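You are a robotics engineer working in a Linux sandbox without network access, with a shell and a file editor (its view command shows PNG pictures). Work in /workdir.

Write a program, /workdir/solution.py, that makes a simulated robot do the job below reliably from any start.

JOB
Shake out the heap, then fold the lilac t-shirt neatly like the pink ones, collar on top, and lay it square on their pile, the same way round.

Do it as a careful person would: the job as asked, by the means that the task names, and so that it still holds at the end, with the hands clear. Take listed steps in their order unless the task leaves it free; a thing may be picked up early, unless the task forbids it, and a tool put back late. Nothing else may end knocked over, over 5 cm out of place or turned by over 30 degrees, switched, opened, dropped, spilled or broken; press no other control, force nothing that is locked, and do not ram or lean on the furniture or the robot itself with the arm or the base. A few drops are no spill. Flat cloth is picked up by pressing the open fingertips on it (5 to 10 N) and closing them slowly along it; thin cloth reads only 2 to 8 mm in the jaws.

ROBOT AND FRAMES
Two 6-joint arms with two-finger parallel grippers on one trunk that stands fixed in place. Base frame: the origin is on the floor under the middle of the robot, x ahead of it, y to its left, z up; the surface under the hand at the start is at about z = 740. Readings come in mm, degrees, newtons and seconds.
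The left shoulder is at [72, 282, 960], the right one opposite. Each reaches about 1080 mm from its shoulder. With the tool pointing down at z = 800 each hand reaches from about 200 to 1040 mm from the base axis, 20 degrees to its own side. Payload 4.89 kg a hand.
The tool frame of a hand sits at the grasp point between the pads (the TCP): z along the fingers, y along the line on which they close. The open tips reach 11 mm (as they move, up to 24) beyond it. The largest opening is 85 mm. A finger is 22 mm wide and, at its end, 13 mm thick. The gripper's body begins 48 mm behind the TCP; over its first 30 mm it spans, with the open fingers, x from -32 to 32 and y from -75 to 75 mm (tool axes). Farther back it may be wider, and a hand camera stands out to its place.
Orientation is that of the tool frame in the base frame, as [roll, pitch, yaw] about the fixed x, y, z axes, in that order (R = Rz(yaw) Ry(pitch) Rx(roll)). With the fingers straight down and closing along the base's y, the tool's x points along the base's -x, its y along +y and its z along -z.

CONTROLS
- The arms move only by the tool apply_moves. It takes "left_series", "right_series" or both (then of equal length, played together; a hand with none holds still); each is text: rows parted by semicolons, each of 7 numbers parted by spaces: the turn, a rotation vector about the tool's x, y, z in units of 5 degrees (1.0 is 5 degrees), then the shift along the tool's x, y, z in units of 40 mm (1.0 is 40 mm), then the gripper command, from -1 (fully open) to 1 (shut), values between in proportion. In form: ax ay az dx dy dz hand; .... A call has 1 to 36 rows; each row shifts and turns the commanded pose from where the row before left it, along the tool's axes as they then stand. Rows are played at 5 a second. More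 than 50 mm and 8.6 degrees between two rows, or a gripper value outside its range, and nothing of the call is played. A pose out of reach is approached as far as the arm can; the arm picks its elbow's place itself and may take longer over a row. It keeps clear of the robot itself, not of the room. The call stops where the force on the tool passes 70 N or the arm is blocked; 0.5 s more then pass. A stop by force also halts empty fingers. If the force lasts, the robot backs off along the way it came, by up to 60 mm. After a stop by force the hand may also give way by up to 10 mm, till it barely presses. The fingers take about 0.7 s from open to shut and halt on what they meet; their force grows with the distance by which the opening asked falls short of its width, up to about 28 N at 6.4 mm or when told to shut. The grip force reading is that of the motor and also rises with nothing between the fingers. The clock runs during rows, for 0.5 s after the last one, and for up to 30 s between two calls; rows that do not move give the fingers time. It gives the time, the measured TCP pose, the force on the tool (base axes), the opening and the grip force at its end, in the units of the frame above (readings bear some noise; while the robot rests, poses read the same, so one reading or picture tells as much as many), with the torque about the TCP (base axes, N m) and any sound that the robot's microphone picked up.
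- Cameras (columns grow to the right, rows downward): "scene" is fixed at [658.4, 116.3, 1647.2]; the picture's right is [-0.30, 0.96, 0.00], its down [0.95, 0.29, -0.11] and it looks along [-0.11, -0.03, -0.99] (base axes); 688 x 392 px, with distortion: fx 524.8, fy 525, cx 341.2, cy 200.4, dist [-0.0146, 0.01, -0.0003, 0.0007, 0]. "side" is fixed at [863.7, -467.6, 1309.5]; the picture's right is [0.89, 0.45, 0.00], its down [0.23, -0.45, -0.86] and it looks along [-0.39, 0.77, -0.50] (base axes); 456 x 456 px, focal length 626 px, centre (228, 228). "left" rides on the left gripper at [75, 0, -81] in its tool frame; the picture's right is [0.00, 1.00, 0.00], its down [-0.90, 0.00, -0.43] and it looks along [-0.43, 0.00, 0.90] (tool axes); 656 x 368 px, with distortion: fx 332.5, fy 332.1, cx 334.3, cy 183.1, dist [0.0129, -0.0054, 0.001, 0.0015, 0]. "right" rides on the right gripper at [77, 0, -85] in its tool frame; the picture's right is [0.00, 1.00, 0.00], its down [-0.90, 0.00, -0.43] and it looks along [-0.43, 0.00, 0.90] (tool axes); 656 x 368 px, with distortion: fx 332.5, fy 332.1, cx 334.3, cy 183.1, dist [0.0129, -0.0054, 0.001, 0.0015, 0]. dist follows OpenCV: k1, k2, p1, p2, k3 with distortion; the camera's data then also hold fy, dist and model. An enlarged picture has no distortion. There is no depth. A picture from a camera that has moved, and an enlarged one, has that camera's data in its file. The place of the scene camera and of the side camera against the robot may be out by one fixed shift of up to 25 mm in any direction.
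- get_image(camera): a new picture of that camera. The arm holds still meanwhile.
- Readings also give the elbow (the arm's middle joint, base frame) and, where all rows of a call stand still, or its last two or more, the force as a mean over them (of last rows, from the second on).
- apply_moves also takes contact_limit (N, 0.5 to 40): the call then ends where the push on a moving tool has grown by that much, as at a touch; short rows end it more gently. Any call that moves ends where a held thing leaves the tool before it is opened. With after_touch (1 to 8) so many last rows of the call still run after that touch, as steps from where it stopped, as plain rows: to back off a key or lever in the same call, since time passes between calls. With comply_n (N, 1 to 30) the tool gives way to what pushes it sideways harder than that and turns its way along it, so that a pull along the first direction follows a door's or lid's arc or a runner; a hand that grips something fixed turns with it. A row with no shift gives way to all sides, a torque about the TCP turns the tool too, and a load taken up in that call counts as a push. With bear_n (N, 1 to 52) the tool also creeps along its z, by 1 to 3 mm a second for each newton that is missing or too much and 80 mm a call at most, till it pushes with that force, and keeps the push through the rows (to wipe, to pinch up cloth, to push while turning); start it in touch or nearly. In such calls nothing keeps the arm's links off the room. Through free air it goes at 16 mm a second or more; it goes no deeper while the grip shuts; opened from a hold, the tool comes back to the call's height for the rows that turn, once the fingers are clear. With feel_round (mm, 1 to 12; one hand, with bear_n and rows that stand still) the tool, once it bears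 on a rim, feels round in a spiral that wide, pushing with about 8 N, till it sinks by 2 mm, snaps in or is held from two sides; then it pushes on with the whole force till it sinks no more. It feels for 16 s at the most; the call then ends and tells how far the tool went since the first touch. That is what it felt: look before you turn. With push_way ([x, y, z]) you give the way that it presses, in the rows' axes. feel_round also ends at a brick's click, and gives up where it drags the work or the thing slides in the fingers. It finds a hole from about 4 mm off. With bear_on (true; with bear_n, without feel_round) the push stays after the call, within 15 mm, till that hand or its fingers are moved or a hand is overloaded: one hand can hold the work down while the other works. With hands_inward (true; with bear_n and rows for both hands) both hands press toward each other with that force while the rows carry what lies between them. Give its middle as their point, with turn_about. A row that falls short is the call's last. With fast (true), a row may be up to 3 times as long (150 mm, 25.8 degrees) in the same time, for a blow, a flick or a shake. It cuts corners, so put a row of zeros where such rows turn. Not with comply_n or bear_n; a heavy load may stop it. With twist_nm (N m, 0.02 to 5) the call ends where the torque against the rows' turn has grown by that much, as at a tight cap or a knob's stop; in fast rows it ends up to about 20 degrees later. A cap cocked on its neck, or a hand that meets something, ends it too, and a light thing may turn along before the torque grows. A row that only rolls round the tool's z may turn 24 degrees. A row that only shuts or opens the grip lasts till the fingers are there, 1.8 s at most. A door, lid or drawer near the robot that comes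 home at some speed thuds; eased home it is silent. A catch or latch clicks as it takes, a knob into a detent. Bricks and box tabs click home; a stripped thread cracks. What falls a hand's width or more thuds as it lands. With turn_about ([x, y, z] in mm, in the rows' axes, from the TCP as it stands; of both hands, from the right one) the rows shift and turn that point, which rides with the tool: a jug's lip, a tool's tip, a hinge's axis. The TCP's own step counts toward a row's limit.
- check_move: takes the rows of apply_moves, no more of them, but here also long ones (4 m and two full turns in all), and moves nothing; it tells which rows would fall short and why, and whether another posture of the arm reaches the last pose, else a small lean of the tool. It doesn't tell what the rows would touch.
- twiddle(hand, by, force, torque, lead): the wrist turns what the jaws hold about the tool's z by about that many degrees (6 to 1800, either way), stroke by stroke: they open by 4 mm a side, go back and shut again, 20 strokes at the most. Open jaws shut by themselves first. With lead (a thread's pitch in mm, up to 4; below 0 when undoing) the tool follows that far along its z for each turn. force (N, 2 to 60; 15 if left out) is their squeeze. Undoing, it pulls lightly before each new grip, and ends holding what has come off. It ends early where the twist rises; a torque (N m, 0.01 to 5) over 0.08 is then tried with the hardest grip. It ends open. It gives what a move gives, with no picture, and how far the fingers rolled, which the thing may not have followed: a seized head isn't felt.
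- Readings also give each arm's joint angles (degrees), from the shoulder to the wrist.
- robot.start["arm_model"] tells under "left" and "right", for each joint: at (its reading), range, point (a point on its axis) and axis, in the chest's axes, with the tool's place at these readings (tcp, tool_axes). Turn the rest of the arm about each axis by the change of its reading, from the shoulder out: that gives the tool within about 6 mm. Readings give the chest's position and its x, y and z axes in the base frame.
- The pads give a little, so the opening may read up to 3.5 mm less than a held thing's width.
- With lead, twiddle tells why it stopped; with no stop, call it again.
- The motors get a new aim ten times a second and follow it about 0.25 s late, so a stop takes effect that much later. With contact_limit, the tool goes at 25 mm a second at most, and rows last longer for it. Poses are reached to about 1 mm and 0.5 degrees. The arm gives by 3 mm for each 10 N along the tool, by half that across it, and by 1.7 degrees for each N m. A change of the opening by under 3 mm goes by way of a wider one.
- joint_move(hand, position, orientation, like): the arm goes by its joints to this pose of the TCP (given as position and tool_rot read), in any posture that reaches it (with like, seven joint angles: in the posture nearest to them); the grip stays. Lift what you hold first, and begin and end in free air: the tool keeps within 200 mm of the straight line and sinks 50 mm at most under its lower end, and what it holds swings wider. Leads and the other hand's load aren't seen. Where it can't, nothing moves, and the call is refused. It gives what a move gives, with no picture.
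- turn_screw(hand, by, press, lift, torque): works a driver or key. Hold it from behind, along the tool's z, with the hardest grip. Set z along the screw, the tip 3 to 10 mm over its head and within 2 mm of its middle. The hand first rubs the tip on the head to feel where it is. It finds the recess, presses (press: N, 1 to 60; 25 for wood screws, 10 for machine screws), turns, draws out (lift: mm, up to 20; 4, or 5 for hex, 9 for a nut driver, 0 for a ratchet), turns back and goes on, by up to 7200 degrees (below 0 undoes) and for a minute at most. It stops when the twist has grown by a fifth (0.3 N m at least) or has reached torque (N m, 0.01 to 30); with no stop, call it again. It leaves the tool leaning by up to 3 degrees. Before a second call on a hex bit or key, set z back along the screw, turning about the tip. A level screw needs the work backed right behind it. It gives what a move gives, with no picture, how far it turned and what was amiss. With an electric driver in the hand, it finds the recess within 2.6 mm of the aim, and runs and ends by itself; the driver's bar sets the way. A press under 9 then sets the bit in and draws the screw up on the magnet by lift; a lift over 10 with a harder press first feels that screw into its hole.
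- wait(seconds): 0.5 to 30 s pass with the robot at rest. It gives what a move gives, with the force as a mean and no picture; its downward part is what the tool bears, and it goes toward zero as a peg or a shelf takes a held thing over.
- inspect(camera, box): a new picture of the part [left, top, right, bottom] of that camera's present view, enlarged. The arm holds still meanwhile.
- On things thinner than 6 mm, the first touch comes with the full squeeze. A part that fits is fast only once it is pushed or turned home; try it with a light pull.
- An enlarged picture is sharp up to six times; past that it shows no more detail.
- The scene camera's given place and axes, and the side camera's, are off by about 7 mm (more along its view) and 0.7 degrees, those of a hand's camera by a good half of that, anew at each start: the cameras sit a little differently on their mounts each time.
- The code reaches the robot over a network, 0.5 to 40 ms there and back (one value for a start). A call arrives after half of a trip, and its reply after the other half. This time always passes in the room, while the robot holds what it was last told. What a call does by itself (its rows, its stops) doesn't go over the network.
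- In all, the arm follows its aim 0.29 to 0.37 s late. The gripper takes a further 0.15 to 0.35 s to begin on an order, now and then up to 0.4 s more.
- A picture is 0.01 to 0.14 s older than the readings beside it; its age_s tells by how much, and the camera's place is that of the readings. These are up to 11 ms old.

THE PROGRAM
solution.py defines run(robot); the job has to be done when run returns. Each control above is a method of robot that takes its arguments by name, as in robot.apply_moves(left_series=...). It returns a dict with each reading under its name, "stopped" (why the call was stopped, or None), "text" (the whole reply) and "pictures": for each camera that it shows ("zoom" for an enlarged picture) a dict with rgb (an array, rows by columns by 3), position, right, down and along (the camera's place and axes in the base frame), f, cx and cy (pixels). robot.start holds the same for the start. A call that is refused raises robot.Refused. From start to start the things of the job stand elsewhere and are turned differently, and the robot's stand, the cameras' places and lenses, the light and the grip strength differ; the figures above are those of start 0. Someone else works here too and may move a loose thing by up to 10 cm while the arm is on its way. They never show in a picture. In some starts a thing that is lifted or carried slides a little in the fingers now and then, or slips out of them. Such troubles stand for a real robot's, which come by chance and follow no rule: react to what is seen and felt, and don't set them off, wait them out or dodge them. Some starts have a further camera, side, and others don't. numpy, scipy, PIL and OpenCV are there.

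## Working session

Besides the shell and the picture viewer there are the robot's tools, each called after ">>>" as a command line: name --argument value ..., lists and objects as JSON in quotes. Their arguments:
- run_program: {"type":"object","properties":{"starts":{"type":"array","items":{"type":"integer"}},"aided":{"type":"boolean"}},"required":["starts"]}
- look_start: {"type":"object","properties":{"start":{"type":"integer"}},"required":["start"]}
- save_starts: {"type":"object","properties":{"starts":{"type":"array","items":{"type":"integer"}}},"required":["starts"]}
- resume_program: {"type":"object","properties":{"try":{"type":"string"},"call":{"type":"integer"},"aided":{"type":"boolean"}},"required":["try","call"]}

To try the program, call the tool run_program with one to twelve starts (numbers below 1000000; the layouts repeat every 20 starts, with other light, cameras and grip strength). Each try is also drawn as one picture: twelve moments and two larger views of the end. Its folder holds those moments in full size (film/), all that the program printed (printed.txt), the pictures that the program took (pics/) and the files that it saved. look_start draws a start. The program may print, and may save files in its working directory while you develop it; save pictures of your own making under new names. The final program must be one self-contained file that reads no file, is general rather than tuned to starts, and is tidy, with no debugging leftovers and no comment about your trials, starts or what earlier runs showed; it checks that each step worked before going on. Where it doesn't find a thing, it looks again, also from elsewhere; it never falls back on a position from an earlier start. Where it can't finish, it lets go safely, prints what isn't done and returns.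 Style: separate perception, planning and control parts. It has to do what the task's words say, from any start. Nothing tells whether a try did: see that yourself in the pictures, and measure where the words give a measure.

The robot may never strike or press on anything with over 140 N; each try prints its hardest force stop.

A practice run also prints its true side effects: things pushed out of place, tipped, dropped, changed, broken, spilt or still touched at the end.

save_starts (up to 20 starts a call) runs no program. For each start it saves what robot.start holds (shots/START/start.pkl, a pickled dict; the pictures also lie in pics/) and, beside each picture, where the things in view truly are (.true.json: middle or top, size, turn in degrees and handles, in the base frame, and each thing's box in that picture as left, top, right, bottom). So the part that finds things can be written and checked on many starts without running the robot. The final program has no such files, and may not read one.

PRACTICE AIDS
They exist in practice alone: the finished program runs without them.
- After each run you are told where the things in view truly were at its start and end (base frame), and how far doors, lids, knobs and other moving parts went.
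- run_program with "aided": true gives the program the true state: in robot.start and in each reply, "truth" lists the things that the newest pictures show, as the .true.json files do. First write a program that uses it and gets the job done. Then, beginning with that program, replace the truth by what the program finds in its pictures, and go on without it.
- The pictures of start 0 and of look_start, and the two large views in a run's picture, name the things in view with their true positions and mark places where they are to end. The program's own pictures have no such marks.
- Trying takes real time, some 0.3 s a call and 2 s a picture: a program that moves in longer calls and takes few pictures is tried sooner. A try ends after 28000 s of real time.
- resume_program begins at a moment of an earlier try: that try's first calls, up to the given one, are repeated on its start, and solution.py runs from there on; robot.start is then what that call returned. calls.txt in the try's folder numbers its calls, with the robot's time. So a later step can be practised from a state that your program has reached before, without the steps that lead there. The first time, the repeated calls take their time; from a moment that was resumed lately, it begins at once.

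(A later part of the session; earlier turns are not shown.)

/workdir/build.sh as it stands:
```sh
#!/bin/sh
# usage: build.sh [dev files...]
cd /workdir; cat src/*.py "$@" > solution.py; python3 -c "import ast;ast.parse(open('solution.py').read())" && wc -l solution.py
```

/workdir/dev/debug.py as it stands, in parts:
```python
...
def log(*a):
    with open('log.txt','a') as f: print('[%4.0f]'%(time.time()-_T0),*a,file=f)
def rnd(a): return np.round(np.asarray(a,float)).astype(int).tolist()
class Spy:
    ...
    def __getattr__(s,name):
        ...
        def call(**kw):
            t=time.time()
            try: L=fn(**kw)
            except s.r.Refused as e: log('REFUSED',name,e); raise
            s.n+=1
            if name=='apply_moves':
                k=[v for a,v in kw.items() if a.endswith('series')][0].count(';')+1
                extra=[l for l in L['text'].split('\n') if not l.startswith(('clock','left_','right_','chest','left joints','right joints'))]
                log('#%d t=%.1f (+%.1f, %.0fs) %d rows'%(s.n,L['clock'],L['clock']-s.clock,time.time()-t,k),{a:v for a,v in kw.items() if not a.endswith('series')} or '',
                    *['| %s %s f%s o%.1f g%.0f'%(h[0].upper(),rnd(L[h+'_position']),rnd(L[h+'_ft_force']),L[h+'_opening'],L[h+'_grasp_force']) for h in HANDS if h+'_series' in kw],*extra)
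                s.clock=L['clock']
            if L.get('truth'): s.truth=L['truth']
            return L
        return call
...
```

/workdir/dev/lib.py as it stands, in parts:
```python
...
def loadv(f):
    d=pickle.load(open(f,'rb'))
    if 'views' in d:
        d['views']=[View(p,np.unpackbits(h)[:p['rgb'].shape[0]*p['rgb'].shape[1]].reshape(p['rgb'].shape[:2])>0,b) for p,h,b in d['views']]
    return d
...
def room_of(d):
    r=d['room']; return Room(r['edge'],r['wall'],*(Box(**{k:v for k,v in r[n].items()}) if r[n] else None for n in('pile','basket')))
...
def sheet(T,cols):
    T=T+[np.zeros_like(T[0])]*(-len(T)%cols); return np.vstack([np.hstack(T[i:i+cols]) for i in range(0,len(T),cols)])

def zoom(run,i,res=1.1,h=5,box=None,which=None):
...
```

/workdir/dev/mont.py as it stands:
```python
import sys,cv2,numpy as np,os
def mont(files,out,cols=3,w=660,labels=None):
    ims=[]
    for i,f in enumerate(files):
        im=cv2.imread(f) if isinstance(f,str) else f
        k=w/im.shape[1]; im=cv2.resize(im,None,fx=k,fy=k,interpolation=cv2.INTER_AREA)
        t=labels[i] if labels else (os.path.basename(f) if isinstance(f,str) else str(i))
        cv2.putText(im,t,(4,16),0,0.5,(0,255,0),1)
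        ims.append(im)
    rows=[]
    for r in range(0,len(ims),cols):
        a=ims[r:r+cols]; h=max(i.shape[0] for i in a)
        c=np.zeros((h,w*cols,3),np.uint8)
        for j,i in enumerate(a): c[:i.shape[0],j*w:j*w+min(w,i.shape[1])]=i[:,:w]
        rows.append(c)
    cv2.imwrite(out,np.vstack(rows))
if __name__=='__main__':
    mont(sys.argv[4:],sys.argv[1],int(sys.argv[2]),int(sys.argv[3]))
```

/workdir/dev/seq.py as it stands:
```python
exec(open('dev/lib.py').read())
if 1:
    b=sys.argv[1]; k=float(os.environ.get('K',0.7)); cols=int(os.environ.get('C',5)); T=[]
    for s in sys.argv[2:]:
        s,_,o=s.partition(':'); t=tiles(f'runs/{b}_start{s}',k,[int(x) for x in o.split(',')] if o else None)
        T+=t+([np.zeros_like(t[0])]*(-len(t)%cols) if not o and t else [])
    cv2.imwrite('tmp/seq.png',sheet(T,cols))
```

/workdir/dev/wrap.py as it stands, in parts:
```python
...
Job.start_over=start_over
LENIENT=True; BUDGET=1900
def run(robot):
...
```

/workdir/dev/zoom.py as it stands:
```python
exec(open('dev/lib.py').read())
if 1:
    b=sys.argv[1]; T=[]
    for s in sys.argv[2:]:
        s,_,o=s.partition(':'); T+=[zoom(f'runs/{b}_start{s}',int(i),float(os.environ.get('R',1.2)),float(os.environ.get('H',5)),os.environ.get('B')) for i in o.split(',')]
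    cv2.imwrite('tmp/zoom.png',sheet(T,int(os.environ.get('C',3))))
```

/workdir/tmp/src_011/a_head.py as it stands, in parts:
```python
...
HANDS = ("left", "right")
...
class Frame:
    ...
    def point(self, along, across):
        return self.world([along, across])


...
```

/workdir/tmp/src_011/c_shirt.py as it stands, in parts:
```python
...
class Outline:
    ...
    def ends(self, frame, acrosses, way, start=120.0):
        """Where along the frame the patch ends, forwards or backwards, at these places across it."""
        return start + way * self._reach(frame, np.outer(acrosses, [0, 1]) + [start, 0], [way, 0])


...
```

View /workdir/tmp/z.png

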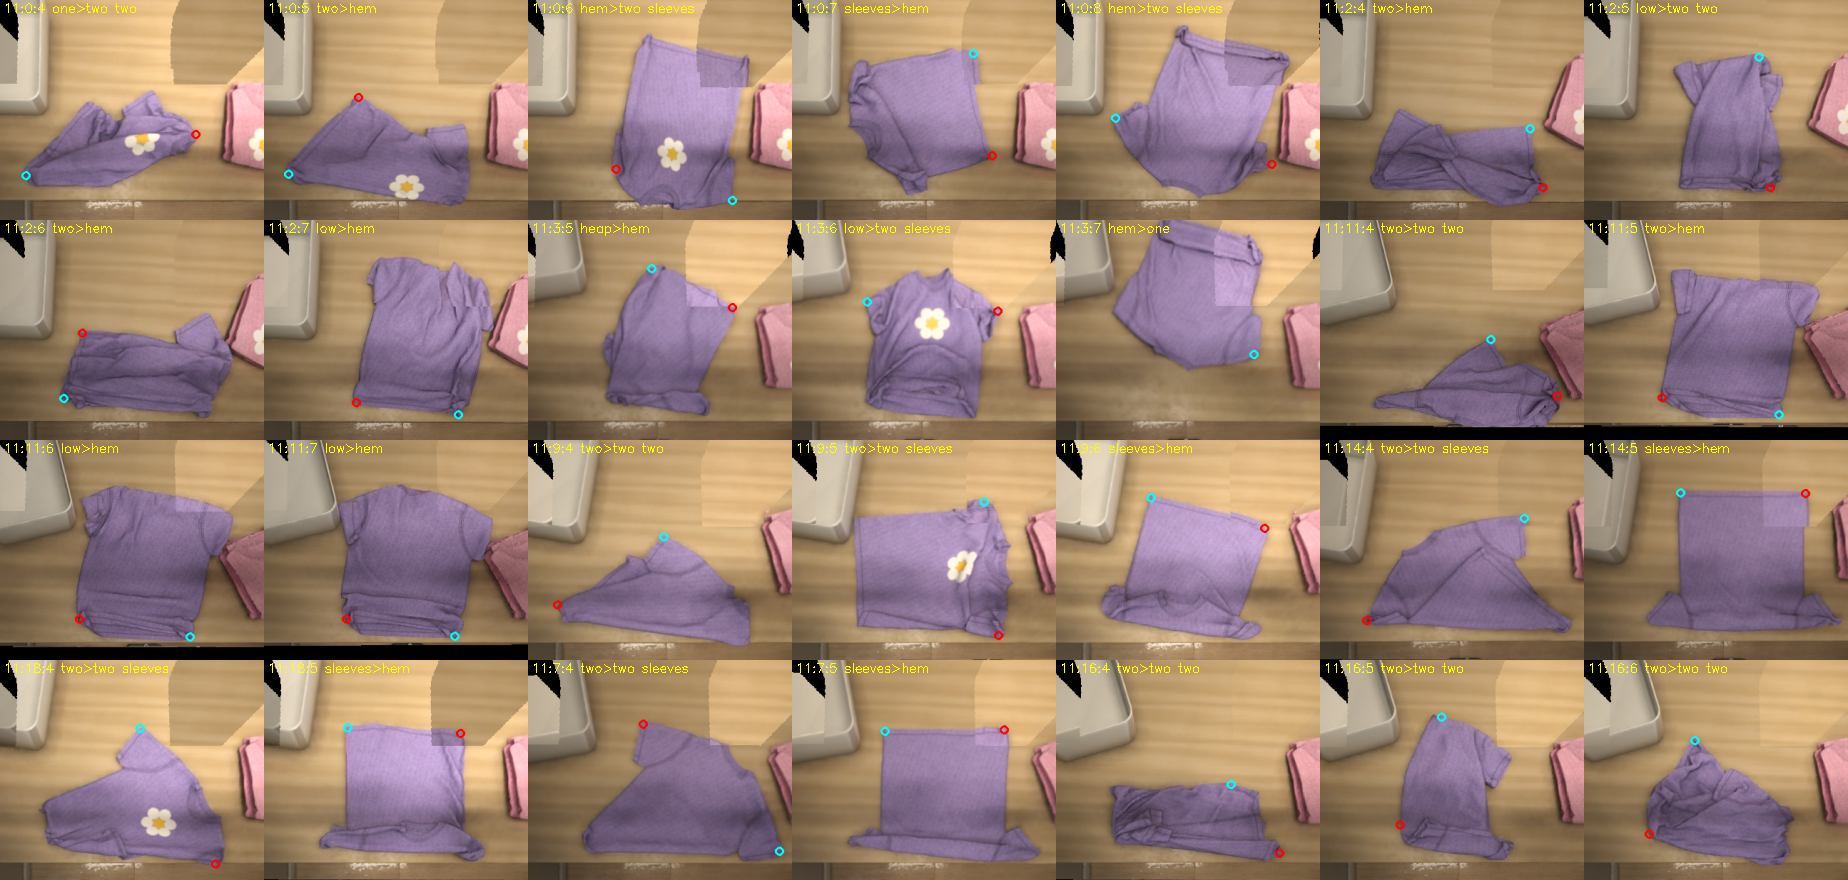

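```bash
cd /workdir; sed -i 's/^LENIENT=True; BUDGET=1900/LENIENT=False; BUDGET=3300/' dev/wrap.py; python3 - <<'E'
p='dev/debug.py'; s=open(p).read()
s=s.replace("                s.clock=L['clock']\n","                s.clock=L['clock']\n                if L['stopped'] and 'contact_limit' not in kw: log('STOP',{h:(rnd(L[h+'_tool_rot']),rnd(L[h+'_joint angles'])) for h in HANDS},kw)\n")
open(p,'w').write(s)
E
./build.sh dev/debug.py dev/wrap.py
```

```text
1699 solution.py
```

>>> run_program --starts '[24,28,30,32,33,35,37,39,20,22,31,36]'

```text
start 24: the program ran to its end; ended at 213 s after 181 calls; force stops 0; side effects: none; picture: runs/012_start24/film.png
truly, at the start (base frame, mm): lilac t-shirt middle [671.0, 151.0, 770.0]; white laundry basket middle [848.0, 452.0, 790.0], turned 155.0 degrees; folded pink t-shirt middle [684.0, -287.0, 771.0], turned -58.0 degrees; folded pink t-shirt middle [689.0, -278.0, 750.0], turned -60.0 degrees
truly, at the end (base frame, mm): lilac t-shirt middle [662.0, -285.0, 797.0]; folded pink t-shirt middle [684.0, -287.0, 771.0], turned -58.0 degrees; folded pink t-shirt middle [689.0, -278.0, 750.0], turned -60.0 degrees
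Done: the lilac shirt lies folded on the pile.
t=213

start 28: the program ran to its end; ended at 371 s after 307 calls; force stops 0; side effects: none; picture: runs/012_start28/film.png
truly, at the start (base frame, mm): lilac t-shirt middle [747.0, 149.0, 772.0]; folded pink t-shirt middle [750.0, -311.0, 771.0], turned -85.0 degrees; folded pink t-shirt middle [763.0, -303.0, 750.0], turned -88.0 degrees
truly, at the end (base frame, mm): lilac t-shirt middle [634.0, 44.0, 747.0]; folded pink t-shirt middle [734.0, -322.0, 771.0], turned -89.0 degrees; folded pink t-shirt middle [747.0, -315.0, 750.0], turned -91.0 degrees; white laundry basket middle [912.0, 451.0, 790.0], turned -167.0 degrees
Starting over: the shirt did not come down neatly.
Trying again: the left hand has no hold of the shirt.
Trying again: the left hand has no hold of the shirt.
ended t=371 SystemError budget

start 30: the program ran to its end; ended at 401 s after 314 calls; force stops 0; side effects: none; picture: runs/012_start30/film.png
truly, at the start (base frame, mm): lilac t-shirt middle [747.0, 150.0, 772.0]; folded pink t-shirt middle [779.0, -282.0, 771.0], turned -76.0 degrees
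truly, at the end (base frame, mm): lilac t-shirt middle [763.0, -290.0, 797.0]; folded pink t-shirt middle [779.0, -282.0, 771.0], turned -76.0 degrees; folded pink t-shirt middle [789.0, -269.0, 750.0], turned -78.0 degrees
Trying again: the left hand has no hold of the shirt.
Done: the lilac shirt lies folded on the pile.
t=401

start 32: the program ran to its end; ended at 217 s after 181 calls; force stops 0; side effects: none; picture: runs/012_start32/film.png
truly, at the start (base frame, mm): lilac t-shirt middle [638.0, 116.0, 772.0]; folded pink t-shirt middle [626.0, -347.0, 771.0], turned -95.0 degrees; folded pink t-shirt middle [635.0, -348.0, 750.0], turned -97.0 degrees; white laundry basket middle [785.0, 409.0, 790.0], turned 180.0 degrees
truly, at the end (base frame, mm): lilac t-shirt middle [620.0, -358.0, 796.0]; folded pink t-shirt middle [626.0, -347.0, 771.0], turned -95.0 degrees; folded pink t-shirt middle [635.0, -348.0, 750.0], turned -97.0 degrees
Done: the lilac shirt lies folded on the pile.
t=217

start 33: the program ran to its end; ended at 192 s after 161 calls; force stops 0; side effects: none; picture: runs/012_start33/film.png
truly, at the start (base frame, mm): lilac t-shirt middle [625.0, 94.0, 770.0]; folded pink t-shirt middle [615.0, -298.0, 771.0], turned -64.0 degrees; folded pink t-shirt middle [622.0, -290.0, 750.0], turned -66.0 degrees
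truly, at the end (base frame, mm): lilac t-shirt middle [606.0, -291.0, 797.0]; folded pink t-shirt middle [615.0, -298.0, 771.0], turned -64.0 degrees; folded pink t-shirt middle [622.0, -290.0, 750.0], turned -66.0 degrees
Done: the lilac shirt lies folded on the pile.
t=192

start 35: the program ran to its end; ended at 320 s after 260 calls; force stops 0; side effects: none; picture: runs/012_start35/film.png
truly, at the start (base frame, mm): lilac t-shirt middle [713.0, 112.0, 772.0]; folded pink t-shirt middle [674.0, -329.0, 771.0], turned -88.0 degrees; folded pink t-shirt middle [682.0, -324.0, 750.0], turned -91.0 degrees
truly, at the end (base frame, mm): lilac t-shirt middle [658.0, -330.0, 796.0]; folded pink t-shirt middle [674.0, -329.0, 771.0], turned -88.0 degrees; folded pink t-shirt middle [682.0, -324.0, 750.0], turned -91.0 degrees
Done: the lilac shirt lies folded on the pile.
t=320

start 37: the program ran to its end; ended at 212 s after 181 calls; force stops 0; side effects: none; picture: runs/012_start37/film.png
truly, at the start (base frame, mm): lilac t-shirt middle [609.0, 102.0, 772.0]; folded pink t-shirt middle [620.0, -298.0, 771.0], turned -88.0 degrees; folded pink t-shirt middle [629.0, -293.0, 750.0], turned -91.0 degrees; white laundry basket middle [884.0, 407.0, 790.0], turned 177.0 degrees
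truly, at the end (base frame, mm): lilac t-shirt middle [600.0, -291.0, 797.0]; folded pink t-shirt middle [620.0, -298.0, 771.0], turned -88.0 degrees; folded pink t-shirt middle [629.0, -293.0, 750.0], turned -91.0 degrees
Done: the lilac shirt lies folded on the pile.
t=212

start 39: the program ran to its end; ended at 242 s after 201 calls; force stops 0; side effects: none; picture: runs/012_start39/film.png
truly, at the start (base frame, mm): lilac t-shirt middle [673.0, 154.0, 770.0]; folded pink t-shirt middle [691.0, -235.0, 771.0], turned -92.0 degrees; folded pink t-shirt middle [700.0, -234.0, 750.0], turned -94.0 degrees; white laundry basket middle [913.0, 486.0, 790.0], turned 171.0 degrees
truly, at the end (base frame, mm): lilac t-shirt middle [688.0, -234.0, 797.0]; folded pink t-shirt middle [691.0, -235.0, 771.0], turned -92.0 degrees; folded pink t-shirt middle [700.0, -234.0, 750.0], turned -94.0 degrees
Done: the lilac shirt lies folded on the pile.
t=242

start 20: the program ran to its end; ended at 290 s after 237 calls; force stops 1, the hardest at 70 N; side effects: none; picture: runs/012_start20/film.png
truly, at the start (base frame, mm): lilac t-shirt middle [716.0, 115.0, 772.0]; folded pink t-shirt middle [703.0, -290.0, 771.0], turned -96.0 degrees; folded pink t-shirt middle [713.0, -292.0, 750.0], turned -98.0 degrees
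truly, at the end (base frame, mm): lilac t-shirt middle [696.0, -278.0, 795.0]; folded pink t-shirt middle [703.0, -290.0, 771.0], turned -96.0 degrees; folded pink t-shirt middle [713.0, -292.0, 750.0], turned -98.0 degrees
Trying again: a move stopped: stopped in row 4 (left hand): the force on the tool passed its limit at 70 N (the readings are from after the stop); the commanded pose is now the measured one.
Done: the lilac shirt lies folded on the pile.
t=290

start 22: the program ran to its end; ended at 240 s after 201 calls; force stops 0; side effects: none; picture: runs/012_start22/film.png
truly, at the start (base frame, mm): lilac t-shirt middle [642.0, 86.0, 772.0]; white laundry basket middle [780.0, 418.0, 790.0], turned 178.0 degrees; folded pink t-shirt middle [665.0, -301.0, 771.0], turned -112.0 degrees; folded pink t-shirt middle [675.0, -297.0, 750.0], turned -115.0 degrees
truly, at the end (base frame, mm): lilac t-shirt middle [650.0, -286.0, 795.0]; folded pink t-shirt middle [665.0, -301.0, 771.0], turned -112.0 degrees; folded pink t-shirt middle [675.0, -297.0, 750.0], turned -115.0 degrees
Done: the lilac shirt lies folded on the pile.
t=240

start 31: the program ran to its end; ended at 273 s after 225 calls; force stops 0; side effects: none; picture: runs/012_start31/film.png
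truly, at the start (base frame, mm): lilac t-shirt middle [522.0, 204.0, 770.0]; folded pink t-shirt middle [496.0, -193.0, 771.0], turned -65.0 degrees; folded pink t-shirt middle [503.0, -185.0, 750.0], turned -68.0 degrees; white laundry basket middle [738.0, 486.0, 790.0], turned -166.0 degrees
truly, at the end (base frame, mm): lilac t-shirt middle [493.0, -200.0, 796.0]; folded pink t-shirt middle [496.0, -193.0, 771.0], turned -65.0 degrees; folded pink t-shirt middle [503.0, -185.0, 750.0], turned -68.0 degrees
Done: the lilac shirt lies folded on the pile.
t=273

start 36: the program ran to its end; ended at 248 s after 201 calls; force stops 0; side effects: none; picture: runs/012_start36/film.png
truly, at the start (base frame, mm): lilac t-shirt middle [692.0, 137.0, 772.0]; folded pink t-shirt middle [674.0, -252.0, 771.0], turned -82.0 degrees; folded pink t-shirt middle [686.0, -241.0, 750.0], turned -85.0 degrees
truly, at the end (base frame, mm): lilac t-shirt middle [663.0, -250.0, 797.0]; folded pink t-shirt middle [674.0, -252.0, 771.0], turned -82.0 degrees; folded pink t-shirt middle [686.0, -241.0, 750.0], turned -85.0 degrees
Done: the lilac shirt lies folded on the pile.
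t=248
```

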